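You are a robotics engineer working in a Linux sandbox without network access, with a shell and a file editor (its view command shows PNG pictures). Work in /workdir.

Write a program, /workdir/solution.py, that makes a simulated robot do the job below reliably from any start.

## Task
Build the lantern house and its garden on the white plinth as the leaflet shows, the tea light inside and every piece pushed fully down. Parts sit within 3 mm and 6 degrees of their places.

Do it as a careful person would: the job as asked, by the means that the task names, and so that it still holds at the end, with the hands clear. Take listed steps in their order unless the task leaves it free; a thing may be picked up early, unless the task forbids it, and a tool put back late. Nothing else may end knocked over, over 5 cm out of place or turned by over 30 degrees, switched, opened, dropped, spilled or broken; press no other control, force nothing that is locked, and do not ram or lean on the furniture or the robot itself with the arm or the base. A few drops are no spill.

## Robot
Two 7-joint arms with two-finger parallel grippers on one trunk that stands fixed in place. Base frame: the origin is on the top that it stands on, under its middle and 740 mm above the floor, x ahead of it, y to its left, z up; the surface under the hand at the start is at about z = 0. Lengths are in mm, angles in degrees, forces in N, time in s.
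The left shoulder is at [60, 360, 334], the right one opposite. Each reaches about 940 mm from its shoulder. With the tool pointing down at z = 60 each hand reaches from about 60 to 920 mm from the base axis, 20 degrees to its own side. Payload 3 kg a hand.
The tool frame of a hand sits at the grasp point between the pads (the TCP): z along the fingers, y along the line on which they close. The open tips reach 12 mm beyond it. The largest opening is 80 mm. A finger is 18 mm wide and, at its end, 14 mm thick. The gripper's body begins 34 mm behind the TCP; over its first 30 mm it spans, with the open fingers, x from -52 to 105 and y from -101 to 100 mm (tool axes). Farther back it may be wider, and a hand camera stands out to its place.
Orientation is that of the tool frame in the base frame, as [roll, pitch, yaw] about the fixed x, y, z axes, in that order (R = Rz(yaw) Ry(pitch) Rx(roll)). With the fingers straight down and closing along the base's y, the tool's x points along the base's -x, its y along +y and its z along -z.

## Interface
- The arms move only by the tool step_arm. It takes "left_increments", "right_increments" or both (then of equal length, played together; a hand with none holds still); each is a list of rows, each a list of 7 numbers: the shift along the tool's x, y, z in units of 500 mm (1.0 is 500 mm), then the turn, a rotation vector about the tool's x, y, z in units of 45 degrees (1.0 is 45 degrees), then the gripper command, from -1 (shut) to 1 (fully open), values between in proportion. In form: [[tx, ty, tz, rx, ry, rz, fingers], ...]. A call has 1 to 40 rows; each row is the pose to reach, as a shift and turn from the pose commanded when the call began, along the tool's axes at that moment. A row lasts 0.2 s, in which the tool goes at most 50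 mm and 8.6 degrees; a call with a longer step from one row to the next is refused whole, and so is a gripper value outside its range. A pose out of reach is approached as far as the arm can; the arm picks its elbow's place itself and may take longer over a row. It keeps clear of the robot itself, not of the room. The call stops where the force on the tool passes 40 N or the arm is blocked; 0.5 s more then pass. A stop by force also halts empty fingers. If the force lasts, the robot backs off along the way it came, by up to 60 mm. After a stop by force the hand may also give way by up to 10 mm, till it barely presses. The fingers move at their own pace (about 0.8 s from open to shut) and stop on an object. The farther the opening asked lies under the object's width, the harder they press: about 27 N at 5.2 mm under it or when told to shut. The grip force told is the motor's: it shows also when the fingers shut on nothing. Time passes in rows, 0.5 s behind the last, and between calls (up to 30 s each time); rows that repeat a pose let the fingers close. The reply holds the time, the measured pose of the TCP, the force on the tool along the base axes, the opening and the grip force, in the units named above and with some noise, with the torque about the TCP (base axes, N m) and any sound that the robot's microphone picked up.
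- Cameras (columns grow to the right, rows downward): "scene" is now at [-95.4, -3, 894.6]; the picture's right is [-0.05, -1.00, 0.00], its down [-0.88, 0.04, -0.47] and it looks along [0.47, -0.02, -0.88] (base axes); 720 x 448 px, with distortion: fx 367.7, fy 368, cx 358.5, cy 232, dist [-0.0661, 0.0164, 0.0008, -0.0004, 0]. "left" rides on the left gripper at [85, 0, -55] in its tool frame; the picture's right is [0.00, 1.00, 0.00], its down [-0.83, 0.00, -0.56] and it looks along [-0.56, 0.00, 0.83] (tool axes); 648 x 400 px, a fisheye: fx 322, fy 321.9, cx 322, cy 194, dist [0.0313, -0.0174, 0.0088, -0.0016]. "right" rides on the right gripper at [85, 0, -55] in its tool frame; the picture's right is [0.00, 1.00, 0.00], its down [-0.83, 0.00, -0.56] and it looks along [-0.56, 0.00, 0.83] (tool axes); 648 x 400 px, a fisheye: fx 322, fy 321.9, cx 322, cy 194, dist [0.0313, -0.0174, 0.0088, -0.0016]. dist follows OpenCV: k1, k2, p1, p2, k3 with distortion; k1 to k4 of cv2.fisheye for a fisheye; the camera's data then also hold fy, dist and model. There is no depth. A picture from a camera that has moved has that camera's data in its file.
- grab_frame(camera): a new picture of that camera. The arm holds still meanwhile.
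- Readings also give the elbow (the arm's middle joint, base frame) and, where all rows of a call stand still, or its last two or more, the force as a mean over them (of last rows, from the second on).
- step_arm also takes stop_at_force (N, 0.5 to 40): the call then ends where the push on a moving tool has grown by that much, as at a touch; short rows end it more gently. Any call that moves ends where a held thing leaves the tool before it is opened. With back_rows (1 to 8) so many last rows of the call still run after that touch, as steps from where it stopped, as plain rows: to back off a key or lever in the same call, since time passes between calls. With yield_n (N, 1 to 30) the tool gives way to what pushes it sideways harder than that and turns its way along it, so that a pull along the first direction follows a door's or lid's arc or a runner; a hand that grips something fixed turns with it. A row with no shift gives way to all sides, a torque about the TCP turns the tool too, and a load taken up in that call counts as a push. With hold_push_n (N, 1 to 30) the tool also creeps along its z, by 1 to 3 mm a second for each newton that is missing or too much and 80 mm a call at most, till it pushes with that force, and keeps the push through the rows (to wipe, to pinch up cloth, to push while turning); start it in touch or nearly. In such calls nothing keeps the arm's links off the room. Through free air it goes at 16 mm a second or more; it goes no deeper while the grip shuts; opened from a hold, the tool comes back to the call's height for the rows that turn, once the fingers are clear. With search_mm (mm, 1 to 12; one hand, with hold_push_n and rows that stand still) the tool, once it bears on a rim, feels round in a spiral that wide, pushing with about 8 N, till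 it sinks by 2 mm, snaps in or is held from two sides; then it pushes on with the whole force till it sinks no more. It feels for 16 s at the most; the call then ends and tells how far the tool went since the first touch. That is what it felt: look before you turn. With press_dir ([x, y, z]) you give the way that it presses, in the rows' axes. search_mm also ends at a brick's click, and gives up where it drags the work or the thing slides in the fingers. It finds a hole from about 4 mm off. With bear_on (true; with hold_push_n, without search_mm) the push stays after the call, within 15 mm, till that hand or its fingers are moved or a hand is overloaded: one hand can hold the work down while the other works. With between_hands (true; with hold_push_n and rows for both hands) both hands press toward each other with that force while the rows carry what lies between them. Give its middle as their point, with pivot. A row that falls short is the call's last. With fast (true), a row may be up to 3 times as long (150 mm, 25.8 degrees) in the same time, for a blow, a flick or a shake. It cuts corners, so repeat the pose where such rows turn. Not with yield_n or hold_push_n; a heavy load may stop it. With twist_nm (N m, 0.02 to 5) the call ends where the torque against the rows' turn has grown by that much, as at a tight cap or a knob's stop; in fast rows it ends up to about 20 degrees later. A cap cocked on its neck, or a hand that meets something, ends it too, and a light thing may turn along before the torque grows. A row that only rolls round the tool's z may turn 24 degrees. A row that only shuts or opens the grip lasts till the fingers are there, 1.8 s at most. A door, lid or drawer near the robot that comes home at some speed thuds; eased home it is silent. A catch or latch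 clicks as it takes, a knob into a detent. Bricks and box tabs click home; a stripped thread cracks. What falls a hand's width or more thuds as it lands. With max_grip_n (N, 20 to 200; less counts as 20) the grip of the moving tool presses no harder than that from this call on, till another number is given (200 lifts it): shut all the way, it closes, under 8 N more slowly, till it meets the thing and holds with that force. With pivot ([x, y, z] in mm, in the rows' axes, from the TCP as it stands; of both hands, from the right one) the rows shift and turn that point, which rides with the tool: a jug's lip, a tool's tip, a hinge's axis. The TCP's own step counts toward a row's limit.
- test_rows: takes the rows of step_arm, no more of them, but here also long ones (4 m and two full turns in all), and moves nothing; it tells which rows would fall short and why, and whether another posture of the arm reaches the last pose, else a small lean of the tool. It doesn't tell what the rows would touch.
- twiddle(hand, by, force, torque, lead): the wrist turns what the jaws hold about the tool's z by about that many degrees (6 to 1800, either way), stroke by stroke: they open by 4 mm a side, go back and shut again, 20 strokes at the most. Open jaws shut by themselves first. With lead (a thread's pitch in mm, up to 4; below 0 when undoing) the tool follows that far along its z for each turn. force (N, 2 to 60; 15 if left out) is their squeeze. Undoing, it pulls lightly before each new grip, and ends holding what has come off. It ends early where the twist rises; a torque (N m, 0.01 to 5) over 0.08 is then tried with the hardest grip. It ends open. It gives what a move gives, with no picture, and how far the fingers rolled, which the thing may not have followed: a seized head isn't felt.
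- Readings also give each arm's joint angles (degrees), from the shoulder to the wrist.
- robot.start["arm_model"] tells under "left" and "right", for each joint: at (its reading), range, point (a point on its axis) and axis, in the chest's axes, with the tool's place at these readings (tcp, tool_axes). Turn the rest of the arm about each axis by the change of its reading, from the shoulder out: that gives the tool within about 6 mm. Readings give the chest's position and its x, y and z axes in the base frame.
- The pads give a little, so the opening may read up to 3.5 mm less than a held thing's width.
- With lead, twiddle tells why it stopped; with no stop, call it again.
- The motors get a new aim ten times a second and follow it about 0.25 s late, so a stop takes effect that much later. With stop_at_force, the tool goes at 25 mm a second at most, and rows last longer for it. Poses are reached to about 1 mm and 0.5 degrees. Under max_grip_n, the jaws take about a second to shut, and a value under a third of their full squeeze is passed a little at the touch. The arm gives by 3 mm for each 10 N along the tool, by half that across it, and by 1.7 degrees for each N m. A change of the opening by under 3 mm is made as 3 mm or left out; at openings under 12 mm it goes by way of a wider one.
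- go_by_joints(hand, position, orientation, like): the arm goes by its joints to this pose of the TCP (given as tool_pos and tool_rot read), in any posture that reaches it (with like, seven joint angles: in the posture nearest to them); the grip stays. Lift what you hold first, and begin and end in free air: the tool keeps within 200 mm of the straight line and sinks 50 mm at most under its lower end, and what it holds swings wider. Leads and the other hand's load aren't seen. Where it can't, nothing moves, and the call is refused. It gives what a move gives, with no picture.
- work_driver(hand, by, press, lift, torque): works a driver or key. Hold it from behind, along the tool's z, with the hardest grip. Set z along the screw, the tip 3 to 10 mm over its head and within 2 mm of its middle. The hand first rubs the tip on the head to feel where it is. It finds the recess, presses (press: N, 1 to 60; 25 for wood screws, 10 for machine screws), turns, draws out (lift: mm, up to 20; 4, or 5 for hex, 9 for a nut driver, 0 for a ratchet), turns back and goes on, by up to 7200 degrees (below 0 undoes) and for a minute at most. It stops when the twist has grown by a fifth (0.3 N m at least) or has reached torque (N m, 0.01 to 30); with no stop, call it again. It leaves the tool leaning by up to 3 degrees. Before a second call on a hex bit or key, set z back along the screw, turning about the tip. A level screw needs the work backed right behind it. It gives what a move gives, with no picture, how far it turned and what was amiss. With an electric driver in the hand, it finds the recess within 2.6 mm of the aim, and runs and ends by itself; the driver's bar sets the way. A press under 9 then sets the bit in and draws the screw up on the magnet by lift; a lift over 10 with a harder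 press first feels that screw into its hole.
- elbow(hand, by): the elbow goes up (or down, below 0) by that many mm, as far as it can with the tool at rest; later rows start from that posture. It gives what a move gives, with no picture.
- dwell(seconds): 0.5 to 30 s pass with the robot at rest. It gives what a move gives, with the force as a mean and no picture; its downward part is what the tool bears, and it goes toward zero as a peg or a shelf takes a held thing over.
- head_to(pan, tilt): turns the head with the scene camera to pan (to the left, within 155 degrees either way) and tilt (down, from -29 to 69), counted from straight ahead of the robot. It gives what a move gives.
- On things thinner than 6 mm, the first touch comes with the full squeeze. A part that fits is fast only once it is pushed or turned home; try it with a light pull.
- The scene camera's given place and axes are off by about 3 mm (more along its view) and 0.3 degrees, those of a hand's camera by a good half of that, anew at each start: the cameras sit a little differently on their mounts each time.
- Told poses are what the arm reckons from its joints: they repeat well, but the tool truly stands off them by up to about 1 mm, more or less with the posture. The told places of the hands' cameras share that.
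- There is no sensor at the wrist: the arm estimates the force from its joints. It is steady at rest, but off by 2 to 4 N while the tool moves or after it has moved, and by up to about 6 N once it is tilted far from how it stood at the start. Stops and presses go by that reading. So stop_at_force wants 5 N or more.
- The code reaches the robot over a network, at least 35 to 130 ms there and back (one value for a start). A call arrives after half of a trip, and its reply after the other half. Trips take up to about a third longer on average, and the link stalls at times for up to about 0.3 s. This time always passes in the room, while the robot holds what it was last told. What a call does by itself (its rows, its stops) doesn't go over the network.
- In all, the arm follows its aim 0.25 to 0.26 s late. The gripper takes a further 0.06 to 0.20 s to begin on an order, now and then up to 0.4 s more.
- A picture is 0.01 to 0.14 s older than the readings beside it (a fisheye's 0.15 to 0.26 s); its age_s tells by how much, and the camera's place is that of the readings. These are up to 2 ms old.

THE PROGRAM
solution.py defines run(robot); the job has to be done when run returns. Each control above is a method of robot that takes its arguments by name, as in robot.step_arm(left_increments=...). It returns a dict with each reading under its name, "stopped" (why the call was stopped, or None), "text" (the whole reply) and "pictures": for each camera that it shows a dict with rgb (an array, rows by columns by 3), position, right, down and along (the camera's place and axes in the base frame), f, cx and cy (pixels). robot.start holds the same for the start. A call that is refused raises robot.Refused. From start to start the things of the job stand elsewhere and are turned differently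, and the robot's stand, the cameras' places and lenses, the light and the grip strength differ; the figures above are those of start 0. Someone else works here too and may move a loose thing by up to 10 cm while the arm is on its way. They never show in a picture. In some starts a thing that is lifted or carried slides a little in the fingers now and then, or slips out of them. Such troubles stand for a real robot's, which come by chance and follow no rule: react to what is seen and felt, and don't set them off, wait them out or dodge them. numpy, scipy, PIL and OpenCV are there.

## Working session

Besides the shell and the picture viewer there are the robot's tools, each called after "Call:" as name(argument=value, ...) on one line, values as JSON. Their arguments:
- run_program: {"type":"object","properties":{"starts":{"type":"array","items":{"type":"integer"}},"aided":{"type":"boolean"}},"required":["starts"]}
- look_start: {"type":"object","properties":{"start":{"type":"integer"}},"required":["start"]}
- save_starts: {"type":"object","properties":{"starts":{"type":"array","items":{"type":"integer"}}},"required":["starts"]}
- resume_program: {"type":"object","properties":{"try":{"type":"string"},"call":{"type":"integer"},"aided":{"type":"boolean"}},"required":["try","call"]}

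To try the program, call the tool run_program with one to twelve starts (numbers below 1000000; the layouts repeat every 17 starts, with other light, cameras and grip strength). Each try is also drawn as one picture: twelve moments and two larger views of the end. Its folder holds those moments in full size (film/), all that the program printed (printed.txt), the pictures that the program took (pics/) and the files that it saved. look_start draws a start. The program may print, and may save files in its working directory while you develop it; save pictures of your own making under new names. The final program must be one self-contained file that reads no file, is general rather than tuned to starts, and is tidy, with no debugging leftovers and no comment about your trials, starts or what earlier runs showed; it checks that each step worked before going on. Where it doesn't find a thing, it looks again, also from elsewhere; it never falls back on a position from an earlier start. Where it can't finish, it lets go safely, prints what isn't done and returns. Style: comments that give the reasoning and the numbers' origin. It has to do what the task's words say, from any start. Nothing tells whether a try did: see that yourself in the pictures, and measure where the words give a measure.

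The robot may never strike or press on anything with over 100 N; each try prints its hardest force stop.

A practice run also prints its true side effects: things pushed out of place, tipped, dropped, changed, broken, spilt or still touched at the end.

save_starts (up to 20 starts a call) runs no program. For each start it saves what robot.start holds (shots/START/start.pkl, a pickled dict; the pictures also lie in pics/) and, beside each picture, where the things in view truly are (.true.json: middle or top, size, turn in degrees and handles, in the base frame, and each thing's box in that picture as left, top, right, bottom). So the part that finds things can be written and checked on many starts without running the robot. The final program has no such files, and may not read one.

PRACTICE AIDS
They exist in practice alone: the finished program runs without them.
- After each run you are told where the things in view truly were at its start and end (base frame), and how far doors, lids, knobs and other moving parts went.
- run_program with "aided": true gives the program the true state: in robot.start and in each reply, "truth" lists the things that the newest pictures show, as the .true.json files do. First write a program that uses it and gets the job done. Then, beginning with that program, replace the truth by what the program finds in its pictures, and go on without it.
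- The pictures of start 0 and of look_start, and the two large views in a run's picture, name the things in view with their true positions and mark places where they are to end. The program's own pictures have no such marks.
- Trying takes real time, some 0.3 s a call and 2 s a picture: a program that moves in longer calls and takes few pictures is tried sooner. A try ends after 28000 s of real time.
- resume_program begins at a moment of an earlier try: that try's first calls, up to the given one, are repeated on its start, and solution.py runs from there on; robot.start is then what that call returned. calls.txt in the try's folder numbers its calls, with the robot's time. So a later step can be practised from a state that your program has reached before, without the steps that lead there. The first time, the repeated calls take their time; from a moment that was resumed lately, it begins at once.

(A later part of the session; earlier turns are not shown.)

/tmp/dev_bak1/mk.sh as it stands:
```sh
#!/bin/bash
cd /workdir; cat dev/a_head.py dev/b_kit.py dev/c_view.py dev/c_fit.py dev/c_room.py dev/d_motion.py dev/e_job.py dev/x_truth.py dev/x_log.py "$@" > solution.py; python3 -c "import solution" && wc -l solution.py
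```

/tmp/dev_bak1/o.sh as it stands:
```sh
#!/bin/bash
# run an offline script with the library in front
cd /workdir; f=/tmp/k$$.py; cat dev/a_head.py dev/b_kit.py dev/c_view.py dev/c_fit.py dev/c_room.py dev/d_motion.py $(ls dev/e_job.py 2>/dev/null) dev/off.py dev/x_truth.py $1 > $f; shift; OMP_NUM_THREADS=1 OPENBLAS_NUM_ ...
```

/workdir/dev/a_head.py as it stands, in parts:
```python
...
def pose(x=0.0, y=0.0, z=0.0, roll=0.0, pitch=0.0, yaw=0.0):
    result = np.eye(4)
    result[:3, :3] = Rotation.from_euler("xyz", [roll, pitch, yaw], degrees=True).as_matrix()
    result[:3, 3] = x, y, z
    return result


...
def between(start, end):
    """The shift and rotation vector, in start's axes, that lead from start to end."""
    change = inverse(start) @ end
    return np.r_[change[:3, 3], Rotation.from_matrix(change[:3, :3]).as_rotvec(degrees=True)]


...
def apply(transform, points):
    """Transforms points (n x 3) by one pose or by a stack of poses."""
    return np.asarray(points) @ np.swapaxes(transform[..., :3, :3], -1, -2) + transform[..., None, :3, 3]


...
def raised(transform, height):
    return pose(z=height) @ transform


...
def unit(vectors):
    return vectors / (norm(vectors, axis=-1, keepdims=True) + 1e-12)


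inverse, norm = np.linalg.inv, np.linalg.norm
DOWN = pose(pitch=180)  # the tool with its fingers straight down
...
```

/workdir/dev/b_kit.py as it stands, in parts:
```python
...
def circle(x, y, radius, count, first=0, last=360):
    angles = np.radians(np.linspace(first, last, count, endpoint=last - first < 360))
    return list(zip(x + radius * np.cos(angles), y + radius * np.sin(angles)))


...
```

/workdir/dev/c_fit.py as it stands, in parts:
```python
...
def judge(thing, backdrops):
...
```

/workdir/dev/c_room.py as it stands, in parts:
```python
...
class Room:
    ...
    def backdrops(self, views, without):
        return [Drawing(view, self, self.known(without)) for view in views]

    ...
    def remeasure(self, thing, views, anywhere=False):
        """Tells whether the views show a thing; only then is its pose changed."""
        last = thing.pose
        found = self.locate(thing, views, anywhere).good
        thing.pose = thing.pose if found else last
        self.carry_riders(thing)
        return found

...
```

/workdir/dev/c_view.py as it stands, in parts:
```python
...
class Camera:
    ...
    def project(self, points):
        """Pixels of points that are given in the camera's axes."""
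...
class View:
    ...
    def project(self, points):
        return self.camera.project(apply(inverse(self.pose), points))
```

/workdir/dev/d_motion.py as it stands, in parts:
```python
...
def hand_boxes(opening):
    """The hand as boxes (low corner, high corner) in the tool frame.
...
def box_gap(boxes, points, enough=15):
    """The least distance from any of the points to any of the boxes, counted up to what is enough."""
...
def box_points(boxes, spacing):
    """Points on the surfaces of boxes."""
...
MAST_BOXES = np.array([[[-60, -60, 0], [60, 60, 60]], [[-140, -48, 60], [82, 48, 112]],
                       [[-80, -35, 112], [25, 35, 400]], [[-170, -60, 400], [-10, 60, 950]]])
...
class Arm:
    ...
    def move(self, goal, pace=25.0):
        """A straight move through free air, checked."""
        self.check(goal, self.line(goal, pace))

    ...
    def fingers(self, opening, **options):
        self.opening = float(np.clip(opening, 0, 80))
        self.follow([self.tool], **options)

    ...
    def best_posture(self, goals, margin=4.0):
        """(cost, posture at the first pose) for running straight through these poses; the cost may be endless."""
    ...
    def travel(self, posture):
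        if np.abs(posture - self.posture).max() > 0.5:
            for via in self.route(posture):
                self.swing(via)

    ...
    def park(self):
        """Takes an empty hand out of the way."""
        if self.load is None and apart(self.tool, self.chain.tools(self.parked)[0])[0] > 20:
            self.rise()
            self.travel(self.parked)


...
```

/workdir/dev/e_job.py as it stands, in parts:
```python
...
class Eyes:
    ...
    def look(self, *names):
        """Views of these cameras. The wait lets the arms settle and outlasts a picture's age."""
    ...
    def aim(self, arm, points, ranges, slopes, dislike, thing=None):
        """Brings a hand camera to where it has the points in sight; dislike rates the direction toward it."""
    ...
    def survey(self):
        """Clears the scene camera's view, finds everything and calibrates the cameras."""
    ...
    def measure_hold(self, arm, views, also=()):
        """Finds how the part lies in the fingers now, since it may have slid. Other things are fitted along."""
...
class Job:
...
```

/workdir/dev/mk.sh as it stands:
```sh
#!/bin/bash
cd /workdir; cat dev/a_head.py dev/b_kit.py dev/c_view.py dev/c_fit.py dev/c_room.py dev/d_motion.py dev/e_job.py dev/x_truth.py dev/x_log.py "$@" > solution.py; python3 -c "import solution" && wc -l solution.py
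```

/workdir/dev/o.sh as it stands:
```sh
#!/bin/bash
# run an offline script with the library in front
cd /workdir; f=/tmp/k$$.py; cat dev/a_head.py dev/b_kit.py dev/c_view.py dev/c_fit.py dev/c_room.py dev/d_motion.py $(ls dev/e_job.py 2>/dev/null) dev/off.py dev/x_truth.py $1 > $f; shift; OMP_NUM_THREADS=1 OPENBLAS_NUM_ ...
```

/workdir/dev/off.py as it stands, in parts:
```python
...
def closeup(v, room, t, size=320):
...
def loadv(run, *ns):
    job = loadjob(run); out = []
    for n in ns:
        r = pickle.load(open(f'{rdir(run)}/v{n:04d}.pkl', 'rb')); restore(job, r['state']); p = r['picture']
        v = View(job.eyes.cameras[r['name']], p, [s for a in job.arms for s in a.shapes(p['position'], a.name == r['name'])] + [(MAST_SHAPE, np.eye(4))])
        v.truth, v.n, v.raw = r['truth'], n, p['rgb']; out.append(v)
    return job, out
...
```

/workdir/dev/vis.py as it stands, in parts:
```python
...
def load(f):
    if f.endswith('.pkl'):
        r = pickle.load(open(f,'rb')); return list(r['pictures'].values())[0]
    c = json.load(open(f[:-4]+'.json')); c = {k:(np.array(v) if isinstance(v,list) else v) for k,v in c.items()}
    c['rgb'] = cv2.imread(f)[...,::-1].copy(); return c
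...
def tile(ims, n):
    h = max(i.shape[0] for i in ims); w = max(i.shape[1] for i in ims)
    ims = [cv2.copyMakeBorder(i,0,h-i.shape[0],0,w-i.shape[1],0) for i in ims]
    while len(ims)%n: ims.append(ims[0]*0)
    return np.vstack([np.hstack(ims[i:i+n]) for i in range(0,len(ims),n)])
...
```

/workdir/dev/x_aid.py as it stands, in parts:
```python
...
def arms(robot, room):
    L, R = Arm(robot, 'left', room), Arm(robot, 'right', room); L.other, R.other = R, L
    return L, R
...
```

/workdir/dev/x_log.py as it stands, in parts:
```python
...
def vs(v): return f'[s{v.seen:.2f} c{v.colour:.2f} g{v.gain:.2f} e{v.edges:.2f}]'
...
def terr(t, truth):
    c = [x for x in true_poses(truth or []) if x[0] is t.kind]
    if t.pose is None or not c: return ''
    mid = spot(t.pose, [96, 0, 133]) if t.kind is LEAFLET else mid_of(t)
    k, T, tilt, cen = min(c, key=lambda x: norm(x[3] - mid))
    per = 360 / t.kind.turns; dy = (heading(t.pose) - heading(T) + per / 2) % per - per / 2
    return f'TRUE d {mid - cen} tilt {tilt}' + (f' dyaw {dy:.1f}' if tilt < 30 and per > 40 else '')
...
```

```bash
cd /workdir; grep -n "== \|Trying" runs/024_start26/log.txt | cut -c1-90 | sed -n 1,40p | paste - - | cut -c1-200; sed -n '/== .* pale fir/,$p' runs/024_start26/log.txt | grep -v "pass inf" | sed -n 14,75p | cut -c1-175
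```

```text
17:== #53 tea light t=112.0 cpu=35	23:Trying again, as the left arm finds no free way.
24:== #74 tea light t=181.0 cpu=70	35:== #97 door gable t=224.2 cpu=77
41:Trying again, as the door gable has slid in the fingers.	42:== #119 door gable t=264.8 cpu=88
51:== #139 window gable t=296.7 cpu=91	63:== #172 side wall t=347.5 cpu=97
81:== #214 side wall t=422.0 cpu=108	94:== #248 roof t=483.8 cpu=116
101:Trying again, as the roof has slipped out of the fingers.	102:== #269 roof t=515.0 cpu=122
117:== #315 chimney t=593.9 cpu=135	130:== #357 dark fir half t=669.1 cpu=149
145:== #394 dark fir half t=734.0 cpu=159	157:== #429 pale fir half t=787.3 cpu=165
170:== #465 pale fir half t=861.1 cpu=174	202:Trying again, as the pale fir half does not go in.
203:== #517 pale fir half t=994.6 cpu=182	210:Trying again, as the pale fir half has slid in the fingers.
211:== #526 pale fir half t=1009.0 cpu=186	227:Trying again, as the pale fir half has slid in the fingers.
228:== #545 pale fir half t=1058.3 cpu=191	248:Trying again, as the pale fir half is not to be made out in the fingers.
249:== #574 pale fir half t=1140.9 cpu=197	251:Trying again, as the pale fir half is not to be made out in the fingers.
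252:== #583 pale fir half t=1156.0 cpu=200	254:Trying again, as the pale fir half is not to be made out in the fingers.
255:== #591 pale fir half t=1170.2 cpu=203	257:Trying again, as the pale fir half is not to be made out in the fingers.
258:== #600 pale fir half t=1185.0 cpu=206	260:Trying again, as the pale fir half has slid in the fingers.
261:== #609 pale fir half t=1200.0 cpu=209	281:Trying again, as the pale fir half has slid in the fingers.
282:== #638 pale fir half t=1282.5 cpu=214	310:Trying again, as the pale fir half does not go in.
311:== #674 pale fir half t=1396.8 cpu=219	331:Trying again, as the pale fir half does not sit in its place.
332:== #723 pale fir half t=1505.9 cpu=233	
== #465 pale fir half t=861.1 cpu=174
  locate pale fir half [473] True [s0.92 c0.85 g0.77 e0.82] [-0.   0.1  0.  -0.  -0.  -0.1] 0.1 TRUE d [ 0.3  0.6 -0.1] tilt 0 dyaw 0.1
  plan 1.8 ('right', 32, 52, 0, 2) 0.6s
  locate pale fir half [473, 478] True [s0.92 c0.88 g0.81 e0.87] [-0.1 -0.3 -0.  -0.   0.  -0.1] 0.3 TRUE d [ 0.6  0.6 -0.1] tilt 0 dyaw 0.1
  #481 take w 30.4 [s0.93 c0.90 g0.84 e0.92]
  hold pale fir half [489, 490] [s0.97 c0.89 g0.80 e0.66] [-1.7 -0.4  1.3 -0.4  1.9 -0.2] w 30.4 TRUE d [-1.7 -0.9 -1.5] tilt 1 dyaw 0.4
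      #491 {} [ -2.6  -0.3 -81.1   0.1  -0.    0. ] f [ 0.2 -0.4 -0.3] t 900.4
      #492 {} [ -2.1  -0.1 -69.1   0.2  -0.    0. ] f [1.  0.  0.5] t 901.8
    #493 step_arm ['stopped in row 12 (right hand): the force on the tool changed by as much as was asked; the commanded pose now ']
      #493 {'stop_a': 6} [ -0.1  -0.1 -30.4   0.2  -0.    0. ] f [-0.8 -1.4  2.7] t 904.9
      #494 {'hold_p': 5} [ -0.1  -0.5 -30.3   0.1  -0.    0. ] f [-0.4 -1.6  4.8] t 907.1
    #495 step_arm ['the right tool went since the first touch: [0.7, -2.5, 0.0]']
      #495 {'hold_p': 10, 'search': 3} [ -0.6   1.6 -30.3   0.7   0.4   0.4] f [-0.7  2.2  8.2] t 924.1
      #496 {'hold_p': 5} [ -1.5   2.2 -30.4   0.3  -0.   -0.1] f [-1.5  2.   4.4] t 926.4
  hold pale fir half [499, 500] [s0.97 c0.90 g0.81 e0.72] [ 0.6  0.5 -0.   0.7  0.6  0.3] w 30.4 TRUE d [-1.  -0.2 -1.2] tilt 1 dyaw -0.4
      #501 {} [ -3.4   0.8 -81.    0.1   0.2  -0.4] f [-0.1 -0.3  1.1] t 932.3
      #502 {} [ -3.8   0.2 -69.2   0.2   0.2   0.1] f [-0.2 -0.2  0.4] t 933.8
    #503 step_arm ['stopped in row 12 (right hand): the force on the tool changed by as much as was asked; the commanded pose now ']
      #503 {'stop_a': 6} [ -0.7   0.4 -30.3  -0.2  -0.    0.1] f [-0.4 -0.5  2.5] t 936.8
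      #504 {'hold_p': 5} [ -1.1   0.4 -30.2  -0.2  -0.    0.1] f [0.1 0.1 4.6] t 939.0
    #505 step_arm ['the right tool went since the first touch: [1.9, 1.0, 0.1]']
      #505 {'hold_p': 10, 'search': 3} [  1.7   0.5 -30.3   0.    0.2   0.9] f [-1.6  1.8  8.1] t 956.0
      #506 {'hold_p': 5} [  1.3   1.1 -30.3  -0.1   0.1  -0.1] f [-0.7  1.8  5.7] t 958.3
  hold pale fir half [509, 510] [s0.97 c0.88 g0.79 e0.62] [-1.1 -0.1 -0.   0.2  0.5 -2. ] w 30.4 TRUE d [-1.6 -1.1 -1.4] tilt 1 dyaw 1.7
      #511 {} [ -4.1   1.3 -81.2   0.1   0.3  -0.1] f [-0.3  1.2  1.4] t 964.4
      #512 {} [ -3.5   1.4 -68.6   0.3  -0.2   0.2] f [-1.2  1.   1. ] t 965.8
    #513 step_arm ['stopped in row 18 (right hand): the force on the tool changed by as much as was asked; the commanded pose now ']
      #513 {'stop_a': 6} [-0.4 -0.4 -2.8 -0.2 -0.5  0.2] f [ 1.2 -1.   1.5] t 970.3
      #514 {'hold_p': 5} [-0.5 -0.3 -2.8 -0.2  0.   0.2] f [ 1.  -0.7  4.9] t 972.5
    #515 step_arm ['the right tool went since the first touch: [2.7, 0.9, -0.3]']
      #515 {'hold_p': 10, 'search': 3} [ 2.2  0.4 -2.7  0.2 -0.2 -0. ] f [-2.7  2.8  9. ] t 989.4
      #516 {'hold_p': 5} [ 1.5  2.2 -2.6 -0.1 -0.3 -0. ] f [-0.9  1.2  5.1] t 991.6
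Trying again, as the pale fir half does not go in.
== #517 pale fir half t=994.6 cpu=182
  ALARM dark fir half [520] TRUE d [ 14.4 -11.3  25.1] tilt 90
  aim left False 0.1s
  aim left False 0.2s
  aim left False 0.2s
  aim left False 0.2s
  hold pale fir half [525, 526] [s0.97 c0.89 g0.79 e0.78] [ 2.5 -0.3 -0.6 -0.2 -5.3  1.8] w 30.4 TRUE d [-0.9 -0.2 -1. ] tilt 6 dyaw -0.2
Trying again, as the pale fir half has slid in the fingers.
== #526 pale fir half t=1009.0 cpu=186
  ALARM dark fir half [529] TRUE d [ 14.2 -11.4  25. ] tilt 90
  aim left False 0.1s
  aim left False 0.1s
  aim left False 0.1s
  aim left False 0.1s
  hold pale fir half [534, 535] [s0.97 c0.88 g0.78 e0.73] [-1.7  0.2  0.8 -0.2  1.1 -0.7] w 30.4 TRUE d [-1.7 -1.1 -1. ] tilt 1 dyaw 1.3
      #536 {} [  1.3   0.5 -80.7   0.3  -0.3  -0.1] f [0.1 0.6 0.1] t 1027.2
      #537 {} [  1.2   0.6 -69.8  -0.    0.1  -0.1] f [1.  0.4 1.6] t 1028.5
    #538 step_arm ['stopped in row 18 (right hand): the force on the tool changed by as much as was asked; the commanded pose now ']
      #538 {'stop_a': 6} [ 0.1 -0.5 -2.8 -0.   0.1 -0.1] f [-0.8 -0.1  1.7] t 1032.9
      #539 {'hold_p': 5} [ 0.6 -0.6 -2.7 -0.   0.1 -0.1] f [-1.6 -1.2  5.8] t 1035.1
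    #540 step_arm ['the right tool went since the first touch: [0.6, -2.6, -0.3]']
      #540 {'hold_p': 10, 'search': 3} [-0.1  2.  -2.6  0.   0.3  0.2] f [ 1.6  1.6 11.1] t 1052.0
      #541 {'hold_p': 5} [-2.3  2.8 -2.6 -0.1 -0.1  0.3] f [0.4 0.6 4.8] t 1054.2
  hold pale fir half [544, 545] [s0.96 c0.87 g0.76 e0.75] [ 2.2  0.  -0.8  0.2 -6.9  0.8] w 30.6 TRUE d [-0.3  0.2 -0.6] tilt 8 dyaw -0.5
Trying again, as the pale fir half has slid in the fingers.
== #545 pale fir half t=1058.3 cpu=191
  hold pale fir half [553, 554] [s0.96 c0.87 g0.75 e0.86] [ 0.6 -0.4  0.7 -0.4 -0.8 -0.4] w 30.6 TRUE d [-0.5  0.2 -0.7] tilt 1 dyaw 0.4
      #555 {} [ 12.5  -0.3 -80.4   0.2  -0.2   0.2] f [ 0.6 -1.2  0.5] t 1075.9
      #556 {} [ 10.9   0.  -67.8  -0.    0.2   0.1] f [ 0.9 -0.8  1. ] t 1077.3
```

```bash
cd /workdir; cat > /tmp/t.py <<'E'
job,V=loadv('024_start26',489,490); room=job.room; arm=job.arms[1]; t=arm.load
ims=[closeup(v,room,t,420)[0] for v in V]
print([vs(judge(t,room.backdrops([v],[t]))) for v in V], terr(t,V[-1].truth))
room.remeasure(room.plinth,V); print(terr(room.plinth,V[-1].truth))
job.eyes.measure_hold(arm,V,[room.plinth])
print([vs(judge(t,room.backdrops([v],[t]))) for v in V], terr(t,V[-1].truth), terr(room.plinth,V[-1].truth))
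ims+=[closeup(v,room,t,420)[0] for v in V]
cv2.imwrite('/tmp/a.png',tile(ims,4))
E
dev/o.sh /tmp/t.py; grep -h "hold pale" runs/02[14]*/log.txt | cut -c1-150 | grep -v "\[5[0-9][0-9], 5[0-9][0-9]\].*w 30.[46]" | head -20
```

```text
['[s0.85 c0.84 g0.64 e0.38]', '[s0.97 c0.92 g0.88 e0.49]'] d [-0.5  -0.45 -0.25] tilt 0.1/1 yaw 0.2
d [ 0.39  0.7  -0.  ] tilt 0.0/0 yaw -0.0
['[s0.82 c0.78 g0.58 e0.57]', '[s0.96 c0.95 g0.91 e0.65]'] d [-2.1  -1.39 -1.38] tilt 2.0/1 yaw 3.1 d [ 0.37  0.73 -0.04] tilt 0.0/0 yaw -0.0
  hold pale fir half [428, 429] [s0.96 c0.89 g0.74 e0.82] [-1.4 -0.1  0.4 -0.1  0.4  0.5] w 30.7 TRUE d [0.9 1.4 0. ] tilt 0 dyaw 0.1
  hold pale fir half [464, 465] [s0.97 c0.90 g0.86 e0.81] [0.3 0.  1.  0.  0.3 0.2] w 30.6 TRUE d [ 0.3  0.4 -0.5] tilt 0 dyaw 0.1
  hold pale fir half [511, 512] [s0.97 c0.87 g0.77 e0.88] [-1.3 -0.2  1.6  0.6  0.2  0. ] w 30.7 TRUE d [ 0.3  0.2 -0.3] tilt 1 dyaw 0.2
  hold pale fir half [546, 547] [s0.94 c0.86 g0.64 e0.86] [-1.3  0.8  1.8 -0.   0.2 -0. ] w 30.7 TRUE d [ 1.2  0.5 -0.2] tilt 0 dyaw 0.2
  hold pale fir half [418, 419] [s0.97 c0.89 g0.81 e0.75] [ 0.3  0.1 -0.3 -1.   0.1 -0.3] w 30.4 TRUE d [ 0.3 -0.   0.1] tilt 1 dyaw 1.1
  hold pale fir half [453, 454] [s0.93 c0.84 g0.75 e0.83] [-1.1  0.1  0.5  0.3  0.6 -0.3] w 30.7 TRUE d [-0.1 -0.4 -0.9] tilt 1 dyaw 0.1
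  hold pale fir half [432, 433] [s0.96 c0.80 g0.57 e0.63] [ 1.8 -0.5 -1.2 -1.1 -1.1  0.2] w 30.4 TRUE d [-0.8 -0.7  2.2] tilt 1 dyaw 0.6
  hold pale fir half [469, 470] [s0.97 c0.88 g0.76 e0.77] [-0.   0.7  0.5 -0.1  0.1  0.1] w 30.4 TRUE d [-0.  -1.2 -0.4] tilt 0 dyaw -0.1
  hold pale fir half [453, 454] [s0.97 c0.87 g0.54 e0.78] [-0.4 -0.7 -0.9 -0.1 -0.2 -0.1] w 30.4 TRUE d [ 0.8 -0.   0.4] tilt 0 dyaw 1.1
  hold pale fir half [489, 490] [s0.97 c0.89 g0.80 e0.66] [-1.7 -0.4  1.3 -0.4  1.9 -0.2] w 30.4 TRUE d [-1.7 -0.9 -1.5] tilt 1 dyaw 0.4
  hold pale fir half [499, 500] [s0.97 c0.90 g0.81 e0.72] [ 0.6  0.5 -0.   0.7  0.6  0.3] w 30.4 TRUE d [-1.  -0.2 -1.2] tilt 1 dyaw -0.4
  hold pale fir half [599, 600] [s0.97 c0.86 g0.76 e0.53] [-4.2  0.2  2.6  3.8  8.8 -0.1] w 30.4 TRUE d [-2.8 -1.8 -1.9] tilt 5 dyaw 0.5
  hold pale fir half [608, 609] [s0.98 c0.87 g0.76 e0.64] [-0.7  0.2  1.2  3.9  5.4  0.7] w 30.4 TRUE d [-0.6 -0.4 -0.3] tilt 6 dyaw -0.4
  hold pale fir half [617, 618] [s0.97 c0.89 g0.78 e0.65] [-0.7  0.2  0.1  1.1  0.5 -0.2] w 30.4 TRUE d [-1.7 -0.6 -0.2] tilt 3 dyaw 0.2
  hold pale fir half [627, 628] [s0.96 c0.86 g0.76 e0.73] [ 2.1  0.2 -0.2  0.7 -4.6  0.3] w 30.4 TRUE d [ 0.1 -0.2 -0.4] tilt 6 dyaw -0.5
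  hold pale fir half [637, 638] [s0.96 c0.87 g0.76 e0.81] [ 0.2 -0.3  0.8 -0.5 -2.8 -1.2] w 30.4 TRUE d [-0.4  0.7 -0.9] tilt 4 dyaw -0.4
  hold pale fir half [646, 647] [s0.97 c0.88 g0.77 e0.87] [ 0.1 -0.1 -0.3 -0.1 -0.2 -0.2] w 30.4 TRUE d [-0.6  0.8 -0.6] tilt 1 dyaw -0.1
  hold pale fir half [656, 657] [s0.96 c0.86 g0.75 e0.85] [ 0.6  0.1 -0.2 -0.2 -2.1 -0.5] w 30.4 TRUE d [ 0.1  0.2 -0.2] tilt 2 dyaw 0.2
  hold pale fir half [666, 667] [s0.98 c0.88 g0.77 e0.74] [-1.6  0.2  0.4 -0.1  5.2  0.2] w 30.4 TRUE d [-0.4 -0.5 -1. ] tilt 4 dyaw -0.1
  hold pale fir half [683, 684] [s0.97 c0.87 g0.76 e0.67] [-1.6 -0.2  0.2  0.7  1.6  0.2] w 30.4 TRUE d [-1.3 -1.3 -1.4] tilt 1 dyaw -0.5
```

View /tmp/a.png

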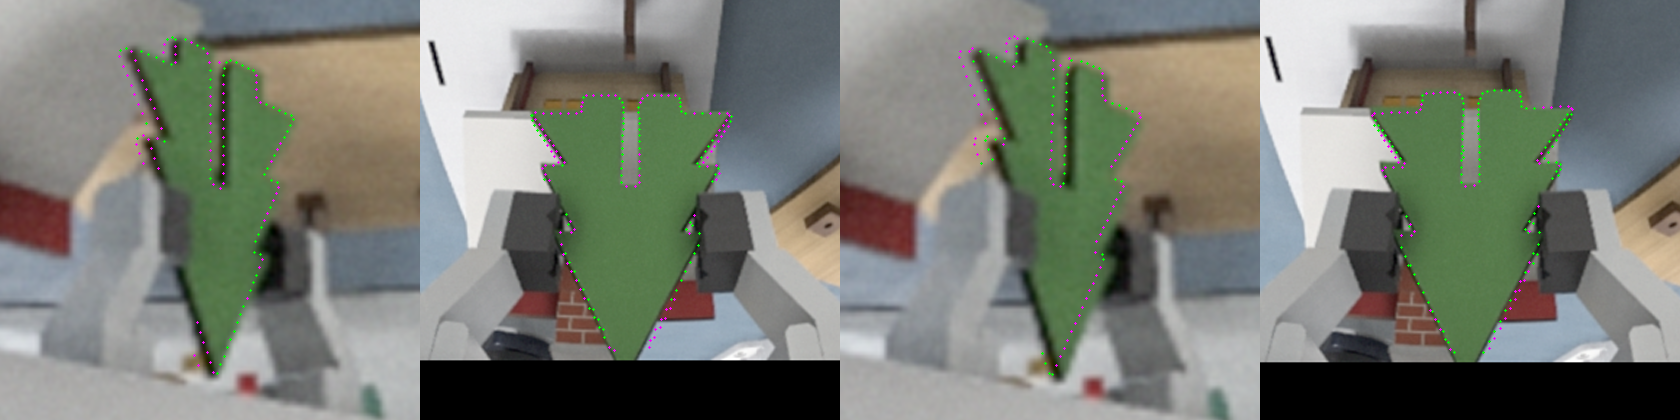

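```bash
cd /workdir; cat dev/e8.py | head -40
```

```text
def run(robot):
    sys.stdout = open('log.txt', 'w')
    truth = robot.start['truth']
    if not any('leaflet' in t['name'] for t in truth):
        truth = truth + [dict(name='leaflet', centre=[630, -105, 133], size=[420, 193, 265], yaw=-90)]
    L, R = arms(robot, AidRoom(truth))
    park = lambda a: a.reach([pose(330, 560 * a.side, 370, yaw=35 * a.side) @ DOWN])
    for a in (L, R):
        a.move(raised(a.tool, 370 - a.tool[2, 3])); park(a); show(a, 'park')
    robot.head_to(pan=0, tilt=63)
    snap(L, 'scene', 'scene')
    P = np.array([t for t in truth if 'plinth' in t['name']][0]['centre'])
    def look(a, eye, target, rolls, tag):
        eye, target = np.array(eye, float), np.array(target, float); opts = []
        for r in rolls:
            T = frame(eye, target - eye, [0, 1, 0]) @ pose(yaw=r * a.side) @ inverse(MOUNT)
            b = a.best_posture([T], 25)
            if b: opts.append((b[0], r, b[1]))
        if not opts: print('NONE', tag); return
        c, r, q = min(opts, key=lambda o: o[0]); a.travel(q); show(a, f'{tag} {c:.1f} {r}'); snap(a, tag)
    for a in (L, R):
        s = a.side; n = a.name[0]
        look(a, [330, 500 * s, 370], [380, 420 * s, 0], [0, 30, -30], n + '0')
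        look(a, [400, 330 * s, 360], [250, 330 * s, 0], [0, 45, -45, 90, -90, 180], n + '1')
        look(a, [300, 130 * s, 350], [380, 280 * s, 0], [0, 45, -45], n + '2')
        look(a, P + [-70, 40 * s, 250], P, [0], n + '3')
        look(a, P + [0, 150 * s, 200], P, [90], n + '4')
        look(a, P + [110, 0, 220], P, [170], n + '5')
        park(a)
```

```bash
cd /workdir; cat > /tmp/x.py <<'E'

def experiment(robot):
    job = Job(robot); L, R = job.arms; room = job.room
    for a in job.arms: a.move(raised(a.tool, max(0, 370 - a.tool[2, 3])))
    for a in job.arms: a.travel(a.parked)
    room.floor = 130
    out = []
    def probe(a, goals, tag):
        rows = [[*(between(a.tool, g) / [500, 500, 500, 45, 45, 45]).tolist(), -0.4] for g in goals]
        try: rep = robot.r.test_rows(**{a.name + '_increments': rows})
        except robot.Refused as e: print(tag, 'REF', e); return
        print(tag, rep['text'][:700].replace('\n', ' | ')); out.append((tag, a.name, a.posture, a.other.posture, goals, rep['text']))
    for a, bearings in ((R, (-50, -25, 0)), (L, (-30, 0, 30))):
        a.fingers(24)
        for b in bearings:
            for yaw in (90, -90):
                at = lambda r, z: pose(60, 360, 0, yaw=b) @ pose(r, 0, z, yaw=yaw) @ DOWN
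                c, q = a.best_posture([at(270, 200)], 5)
                if q is None: print(a.name, b, yaw, 'none'); continue
                try: a.travel(q)
                except Trouble as e: print(e); continue
                for z in (20, 60, 100, 140, 200):
                    probe(a, [at(270, z)] + [at(r, z) for r in range(245, 160, -5)], (a.name, b, yaw, z))
        a.travel(a.parked)
    pickle.dump(out, open('probe.pkl', 'wb'))
E
dev/mk.sh /tmp/x.py
```

```text
2137 solution.py
```

Call:
run_program(starts=[32], aided=true)

```text
start 32: the program ran to its end; ended at 63 s after 66 calls; force stops 0; side effects: none; picture: runs/025_start32/film.png
truly, at the start (base frame, mm): house plinth middle [296.0, 82.0, 11.0], turned -88.0 degrees; battery tea light middle [193.0, 426.0, 27.0], turned -35.0 degrees; door gable middle [390.0, 345.0, 62.0], turned -90.0 degrees; window gable middle [455.0, 345.0, 62.0], turned -90.0 degrees; side wall middle [260.0, 345.0, 36.0], turned -90.0 degrees; dark fir half middle [325.0, 475.0, 47.0], turned -90.0 degrees; pale fir half middle [390.0, -285.0, 48.0], turned -90.0 degrees; picket fence middle [260.0, -285.0, 28.0], turned -90.0 degrees; side wall middle [325.0, 345.0, 36.0], turned -90.0 degrees; dark fir half middle [390.0, 475.0, 47.0], turned -90.0 degrees; pale fir half middle [450.0, -285.0, 48.0], turned -90.0 degrees; picket fence middle [320.0, -285.0, 28.0], turned -90.0 degrees; house roof middle [390.0, -160.0, 41.0], turned -90.0 degrees; brick chimney middle [274.0, -198.0, 30.0], turned -114.0 degrees; wooden snowman middle [255.0, -120.0, 43.0], turned -90.0 degrees; house leaflet middle [580.0, 95.0, 133.0], turned -90.0 degrees
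truly, at the end (base frame, mm): house plinth middle [296.0, 82.0, 11.0], turned -88.0 degrees; battery tea light middle [193.0, 426.0, 27.0], turned -35.0 degrees; door gable middle [390.0, 345.0, 62.0], turned -90.0 degrees; window gable middle [455.0, 345.0, 62.0], turned -90.0 degrees; side wall middle [260.0, 345.0, 36.0], turned -90.0 degrees; dark fir half middle [325.0, 475.0, 47.0], turned -90.0 degrees; pale fir half middle [390.0, -285.0, 48.0], turned -90.0 degrees; picket fence middle [260.0, -285.0, 28.0], turned -90.0 degrees; side wall middle [325.0, 345.0, 36.0], turned -90.0 degrees; dark fir half middle [390.0, 475.0, 47.0], turned -90.0 degrees; pale fir half middle [450.0, -285.0, 48.0], turned -90.0 degrees; picket fence middle [320.0, -285.0, 28.0], turned -90.0 degrees; house roof middle [390.0, -160.0, 41.0], turned -90.0 degrees; brick chimney middle [274.0, -198.0, 30.0], turned -114.0 degrees; wooden snowman middle [255.0, -120.0, 43.0], turned -90.0 degrees; parts board middle [330.0, 400.0, 10.0], turned -90.0 degrees
('left', 30, -90, 200) left hand would fall short: row 2, 3, 4, 5, 6, 7, 8, 9, 10, 11, 12, 13, 14, 15, 16, 17, 18 (row 2
```

```bash
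cd /workdir; head -2 runs/025_start32/log.txt | cut -c1-750; cat > /tmp/t.py <<'E'
out=pickle.load(open('runs/025_start32/probe.pkl','rb')); cur=None
for tag,nm,q,q2,goals,text in out:
    m=re.search(r'fall short: row (\d+)',text); why=re.search(r'\(row \d+: ([^;)]*)',text)
    if tag[:3]!=cur: cur=tag[:3]; print('\n',cur,q.round(),end=' ')
    print(tag[3],':',(255-5*int(m[1])) if m else None, (why[1][-12:] if why and 'body' not in why[1] else ''),end=' | ')
E
dev/o.sh /tmp/t.py
```

```text
('right', -50, 90, 20) right hand would fall short: row 10, 11, 12, 13, 14, 15, 16, 17, 18 (row 10: the arm would meet the robot's body; short by 4.0 mm and 0.0 degrees; no clear posture reaches the last pose from here)
('right', -50, 90, 60) right hand would fall short: row 10, 11, 12, 13, 14, 15, 16, 17, 18 (row 10: the arm would meet the robot's body; short by 3.0 mm and 0.0 degrees; no clear posture reaches the last pose from here)

 ('right', -50, 90) [ 45.  11.  26. 128.  -7.  44.  37.] 20 : 205  | 60 : 205  | 100 : 200  | 140 : 165 he other arm | 200 : 205 he other arm | 
 ('right', -50, -90) [  69.    9.    3.  128.   -1.   43. -148.] 20 : 200  | 60 : 200  | 100 : 200  | 140 : 170 he other arm | 200 : 210 he other arm | 
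 ('right', -25, 90) [ 74.  26.  -7. 102.   4.  52.   1.] 20 : 205  | 60 : 205  | 100 : 200  | 140 : 165 he other arm | 200 : 175 he other arm | 
 ('right', -25, -90) [  52.   27.   18.  102.  -10.   52. -171.] 20 : 200  | 60 : 200  | 100 : 200 he other arm | 140 : 165 he other arm | 200 : 175 he other arm | 
 ('left', -30, 90) [-16. -62.  59. 172.  56.  66.  51.] 20 : 200  | 60 : 230 the shoulder | 100 : 245 the shoulder | 140 : 245 the shoulder | 200 : 240 the shoulder | 
 ('left', -30, -90) [ 71. -56. -53. 173. -50.  60. -55.] 20 : 250  | 60 : 250  | 100 : 250  | 140 : 250  | 200 : 245  | 
 ('left', 0, -90) [ 43. -58. -55. 173. -52.  62. -54.] 20 : 250  | 60 : 250  | 100 : 250  | 140 : 250  | 200 : 245  | 
 ('left', 30, 90) [-74. -59.  56. 173.  52.  63.  53.] 20 : 195  | 60 : 230 the shoulder | 100 : 245 the shoulder | 140 : 245 the shoulder | 200 : 240 the shoulder | 
 ('left', 30, -90) [ 13. -58. -55. 173. -52.  62. -54.] 20 : 250  | 60 : 250  | 100 : 250  | 140 : 250  | 200 : 245  | 
```

```bash
cd /workdir; cat > /tmp/x.py <<'E'

def experiment(robot):
    job = Job(robot); L, R = job.arms; room = job.room
    for a in job.arms: a.move(raised(a.tool, max(0, 370 - a.tool[2, 3])))
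    for a in job.arms: a.travel(a.parked)
    room.floor = 130
    out = []
    def probe(a, goals, tag):
        rows = [[*(between(a.tool, g) / [500, 500, 500, 45, 45, 45]).tolist(), -0.4] for g in goals]
        try: rep = robot.r.test_rows(**{a.name + '_increments': rows})
        except robot.Refused as e: print(tag, 'REF', e); return
        out.append((tag, a.name, a.posture, a.other.posture, goals, rep['text']))
    a = R; a.fingers(24)
    for yaw in (0, 90, -90, 180):
        for y in (0, -60, -90, -120):
            at = lambda x, z: pose(x, y, z, yaw=yaw) @ DOWN
            c, q = a.best_posture([at(250, 200)], 5)
            if q is None: print(a.name, y, yaw, 'none'); continue
            try: a.travel(q)
            except Trouble as e: print(e); continue
            for z in (20, 45, 70, 95, 120, 200):
                probe(a, [at(250, z)] + [at(r, z) for r in range(245, 60, -5)], (a.name, y, yaw, z))
    a.travel(a.parked)
    pickle.dump(out, open('probe.pkl', 'wb'))
E
dev/mk.sh /tmp/x.py
```

```text
2136 solution.py
```

Call:
resume_program(try="025_start32", call=0)

```text
refused: call: 1 to 66 in that try
```

Call:
resume_program(try="025_start32", call=1)

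```text
start 32: the program ran to its end; ended at 1 s after 0 calls; force stops 0; side effects: none; picture: runs/026_start32/film.png
truly, at the start (base frame, mm): house plinth middle [296.0, 82.0, 11.0], turned -88.0 degrees; battery tea light middle [193.0, 426.0, 27.0], turned -35.0 degrees; door gable middle [390.0, 345.0, 62.0], turned -90.0 degrees; window gable middle [455.0, 345.0, 62.0], turned -90.0 degrees; side wall middle [260.0, 345.0, 36.0], turned -90.0 degrees; dark fir half middle [325.0, 475.0, 47.0], turned -90.0 degrees; pale fir half middle [390.0, -285.0, 48.0], turned -90.0 degrees; picket fence middle [260.0, -285.0, 28.0], turned -90.0 degrees; side wall middle [325.0, 345.0, 36.0], turned -90.0 degrees; dark fir half middle [390.0, 475.0, 47.0], turned -90.0 degrees; pale fir half middle [450.0, -285.0, 48.0], turned -90.0 degrees; picket fence middle [320.0, -285.0, 28.0], turned -90.0 degrees; house roof middle [390.0, -160.0, 41.0], turned -90.0 degrees; brick chimney middle [274.0, -198.0, 30.0], turned -114.0 degrees; wooden snowman middle [255.0, -120.0, 43.0], turned -90.0 degrees; house leaflet middle [580.0, 95.0, 133.0], turned -90.0 degrees
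truly, at the end (base frame, mm): house plinth middle [296.0, 82.0, 11.0], turned -88.0 degrees; battery tea light middle [193.0, 426.0, 27.0], turned -35.0 degrees; door gable middle [390.0, 345.0, 62.0], turned -90.0 degrees; window gable middle [455.0, 345.0, 62.0], turned -90.0 degrees; side wall middle [260.0, 345.0, 36.0], turned -90.0 degrees; dark fir half middle [325.0, 475.0, 47.0], turned -90.0 degrees; pale fir half middle [390.0, -285.0, 48.0], turned -90.0 degrees; picket fence middle [260.0, -285.0, 28.0], turned -90.0 degrees; side wall middle [325.0, 345.0, 36.0], turned -90.0 degrees; dark fir half middle [390.0, 475.0, 47.0], turned -90.0 degrees; pale fir half middle [450.0, -285.0, 48.0], turned -90.0 degrees; picket fence middle [320.0, -285.0, 28.0], turned -90.0 degrees; house roof middle [390.0, -160.0, 41.0], turned -90.0 degrees; brick chimney middle [274.0, -198.0, 30.0], turned -114.0 degrees; wooden snowman middle [255.0, -120.0, 43.0], turned -90.0 degrees; house leaflet middle [580.0, 95.0, 133.0], turned -90.0 degrees
KeyError: 'left'
```

Call:
run_program(starts=[32], aided=true)

```text
start 32: the program ran to its end; ended at 54 s after 118 calls; force stops 0; side effects: none; picture: runs/027_start32/film.png
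truly, at the start (base frame, mm): house plinth middle [296.0, 82.0, 11.0], turned -88.0 degrees; battery tea light middle [193.0, 426.0, 27.0], turned -35.0 degrees; door gable middle [390.0, 345.0, 62.0], turned -90.0 degrees; window gable middle [455.0, 345.0, 62.0], turned -90.0 degrees; side wall middle [260.0, 345.0, 36.0], turned -90.0 degrees; dark fir half middle [325.0, 475.0, 47.0], turned -90.0 degrees; pale fir half middle [390.0, -285.0, 48.0], turned -90.0 degrees; picket fence middle [260.0, -285.0, 28.0], turned -90.0 degrees; side wall middle [325.0, 345.0, 36.0], turned -90.0 degrees; dark fir half middle [390.0, 475.0, 47.0], turned -90.0 degrees; pale fir half middle [450.0, -285.0, 48.0], turned -90.0 degrees; picket fence middle [320.0, -285.0, 28.0], turned -90.0 degrees; house roof middle [390.0, -160.0, 41.0], turned -90.0 degrees; brick chimney middle [274.0, -198.0, 30.0], turned -114.0 degrees; wooden snowman middle [255.0, -120.0, 43.0], turned -90.0 degrees; house leaflet middle [580.0, 95.0, 133.0], turned -90.0 degrees
truly, at the end (base frame, mm): house plinth middle [296.0, 82.0, 11.0], turned -88.0 degrees; battery tea light middle [193.0, 426.0, 27.0], turned -35.0 degrees; door gable middle [390.0, 345.0, 62.0], turned -90.0 degrees; window gable middle [455.0, 345.0, 62.0], turned -90.0 degrees; side wall middle [260.0, 345.0, 36.0], turned -90.0 degrees; dark fir half middle [325.0, 475.0, 47.0], turned -90.0 degrees; pale fir half middle [390.0, -285.0, 48.0], turned -90.0 degrees; picket fence middle [260.0, -285.0, 28.0], turned -90.0 degrees; side wall middle [325.0, 345.0, 36.0], turned -90.0 degrees; dark fir half middle [390.0, 475.0, 47.0], turned -90.0 degrees; pale fir half middle [450.0, -285.0, 48.0], turned -90.0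 degrees; picket fence middle [320.0, -285.0, 28.0], turned -90.0 degrees; house roof middle [390.0, -160.0, 41.0], turned -90.0 degrees; brick chimney middle [274.0, -198.0, 30.0], turned -114.0 degrees; wooden snowman middle [255.0, -120.0, 43.0], turned -90.0 degrees; parts board middle [330.0, 400.0, 10.0], turned -90.0 degrees
```

```bash
cd /workdir; cat > /tmp/t.py <<'E'
out=pickle.load(open('runs/027_start32/probe.pkl','rb')); cur=None
for tag,nm,q,q2,goals,text in out:
    m=re.search(r'fall short: row (\d+)',text); why=re.search(r'\(row \d+: ([^;)]*)',text)
    if tag[:3]!=cur: cur=tag[:3]; print('\n',cur,end=' ')
    mine=next((g[0,3] for g in goals if box_gap(hand_boxes(24),apply(inverse(g),box_points(MAST_BOXES,4)))<.5),None)
    print(tag[3],':',(255-5*int(m[1])) if m else None,f'({mine and round(mine)})',(why[1][-12:] if why and 'body' not in why[1] else ''),end='| ')
E
dev/o.sh /tmp/t.py
```

```text
 ('right', 0, 0) 20 : 140 (190) | 45 : 120 (190) | 70 : 115 (190) | 95 : 110 (135) | 120 : 105 (135) | 200 : 85 (135) | 
 ('right', -60, 0) 20 : None (190) | 45 : None (190) | 70 : None (190) | 95 : None (90) | 120 : None (90) | 200 : None (85) | 
 ('right', -90, 0) 20 : None (100) | 45 : None (100) | 70 : None (100) | 95 : None (85) | 120 : None (85) | 200 : None (85) | 
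 ('right', -120, 0) 20 : None (100) | 45 : None (100) | 70 : 85 (100) the shoulder| 95 : 135 (None) the shoulder| 120 : 145 (None) the shoulder| 200 : None (None) | 
 ('right', 0, 90) 20 : 130 (180) | 45 : 130 (180) | 70 : 110 (180) | 95 : 105 (125) | 120 : 100 (125) | 200 : 85 (125) | 
 ('right', -60, 90) 20 : None (180) | 45 : None (180) | 70 : None (180) | 95 : None (85) | 120 : None (85) | 200 : None (85) | 
 ('right', -90, 90) 20 : None (100) | 45 : None (100) | 70 : None (100) | 95 : None (85) | 120 : None (85) | 200 : None (85) | 
 ('right', -120, 90) 20 : None (None) | 45 : None (None) | 70 : 95 (None) the shoulder| 95 : 140 (None) the shoulder| 120 : 150 (None) the shoulder| 200 : 95 (None) the shoulder| 
 ('right', 0, -90) 20 : 130 (180) | 45 : 130 (180) | 70 : 110 (180) | 95 : 105 (125) | 120 : 100 (125) | 200 : 85 (125) | 
 ('right', -60, -90) 20 : None (180) | 45 : 110 (180) | 70 : 165 (180) | 95 : None (85) | 120 : None (85) | 200 : None (85) | 
 ('right', -90, -90) 20 : 135 (100) | 45 : 190 (100) | 70 : 235 (100) | 95 : 125 (85) | 120 : 125 (85) | 200 : None (85) | 
 ('right', -120, -90) 20 : 250 (100) | 45 : 250 (100) | 70 : 220 (100) | 95 : 200 (None) | 120 : 195 (None) | 200 : 145 (None) | 
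 ('right', 0, 180) 20 : 85 (130) | 45 : 80 (130) | 70 : 65 (130) | 95 : None (90) | 120 : None (90) | 200 : None (85) | 
 ('right', -60, 180) 20 : None (130) | 45 : None (130) | 70 : None (130) | 95 : None (90) | 120 : None (90) | 200 : None (85) | 
 ('right', -90, 180) 20 : None (100) | 45 : None (100) | 70 : None (100) | 95 : None (85) | 120 : None (85) | 200 : None (85) | 
 ('right', -120, 180) 20 : None (100) | 45 : None (100) | 70 : 95 (100) the shoulder| 95 : 135 (None) the shoulder| 120 : 145 (None) the shoulder| 200 : None (None) | 
```

```bash
cd /workdir; cat > /tmp/t.py <<'E'
c=[]
for run in ('024_start27','024_start31','024_start30'):
  for f in sorted(glob.glob(f'runs/{run}/v*.pkl'))[::1]:
    r=pickle.load(open(f,'rb')); p=r['picture']
    if r['name']=='scene': continue
    d=np.array([20,0,80])-p['position']; cs=unit(d)@np.array(p['along'])
    if cs>.8 and norm(d)<400: c.append((np.degrees(np.arctan2(-d[1],-d[0])),norm(d),cs,-d[2],run,int(f[-8:-4])))
c.sort()
pick=[]
for b in (-80,-40,0,40,70,90):
    x=min(c,key=lambda e:abs(e[0]-b)+e[1]/10-30*e[2]+e[3]/10)
    if x not in pick: pick.append(x)
ims=[]
for x in pick:
    print(x); job,(v,)=loadv(x[4],x[5])
    cc=v.project(np.array([[20,0,80.]]))[0]; k=480/2/(150*322/x[1]); M=np.array([[-k,0,240+k*cc[0]],[0,-k,240+k*cc[1]]])
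    im=cv2.warpAffine(np.clip(255*(v.rgb/255)**.6,0,255).astype(np.uint8)[...,::-1],M,(480,480),flags=cv2.INTER_CUBIC)
    for lo,hi in MAST_BOXES[:3]:
        P=box_points([[lo,hi]],4); P=P[((P==lo)|(P==hi)).sum(1)>=2]
        for q in v.project(P): cv2.circle(im,tuple(np.int32(M@[*q,1]).tolist()),1,(0,255,0),-1)
    ims.append(im)
cv2.imwrite('/tmp/a.png',tile(ims,3))
E
dev/o.sh /tmp/t.py
```

```text
(np.float64(-17.96645120694027), np.float64(350.1881494282752), np.float64(0.8122376512865314), np.float64(120.69999999999999), '024_start31', 127)
(np.float64(-5.476671844005663), np.float64(357.9492980856367), np.float64(0.8002260418777813), np.float64(122.5), '024_start31', 165)
(np.float64(24.16424598701982), np.float64(387.77556653301406), np.float64(0.8538071208563666), np.float64(191.2), '024_start30', 406)
```

View /tmp/a.png

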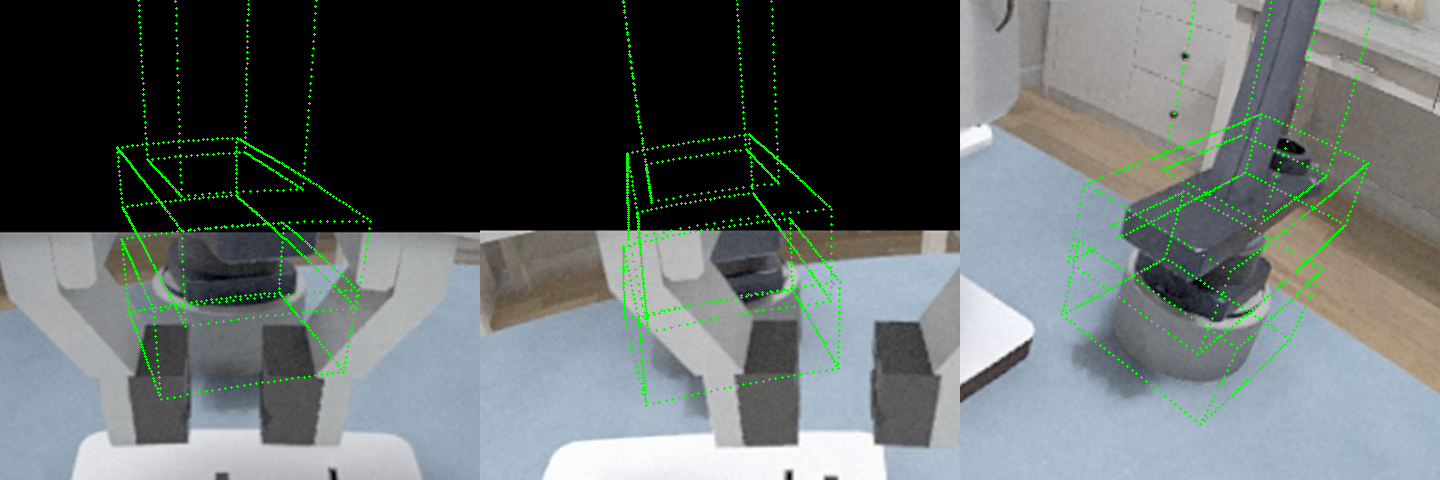

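```bash
cd /workdir; cat > /tmp/x.py <<'E'

def experiment(robot):
    job = Job(robot); L, R = job.arms; room = job.room
    job.eyes.survey()
    P = np.array([[30, 0, 80.]])
    for a, slope, b in ((R, 12, -60), (L, 12, 60), (R, 75, 0), (R, 15, 0), (R, 50, -70)):
        d = pose(pitch=-slope, yaw=b)[:3, 0]
        if job.eyes.aim(a, P, (170, 200, 240), (slope, slope + 8), lambda t: -30 * t @ d): job.eyes.look(a.name)
        a.park()
E
dev/mk.sh /tmp/x.py
```

```text
2121 solution.py
```

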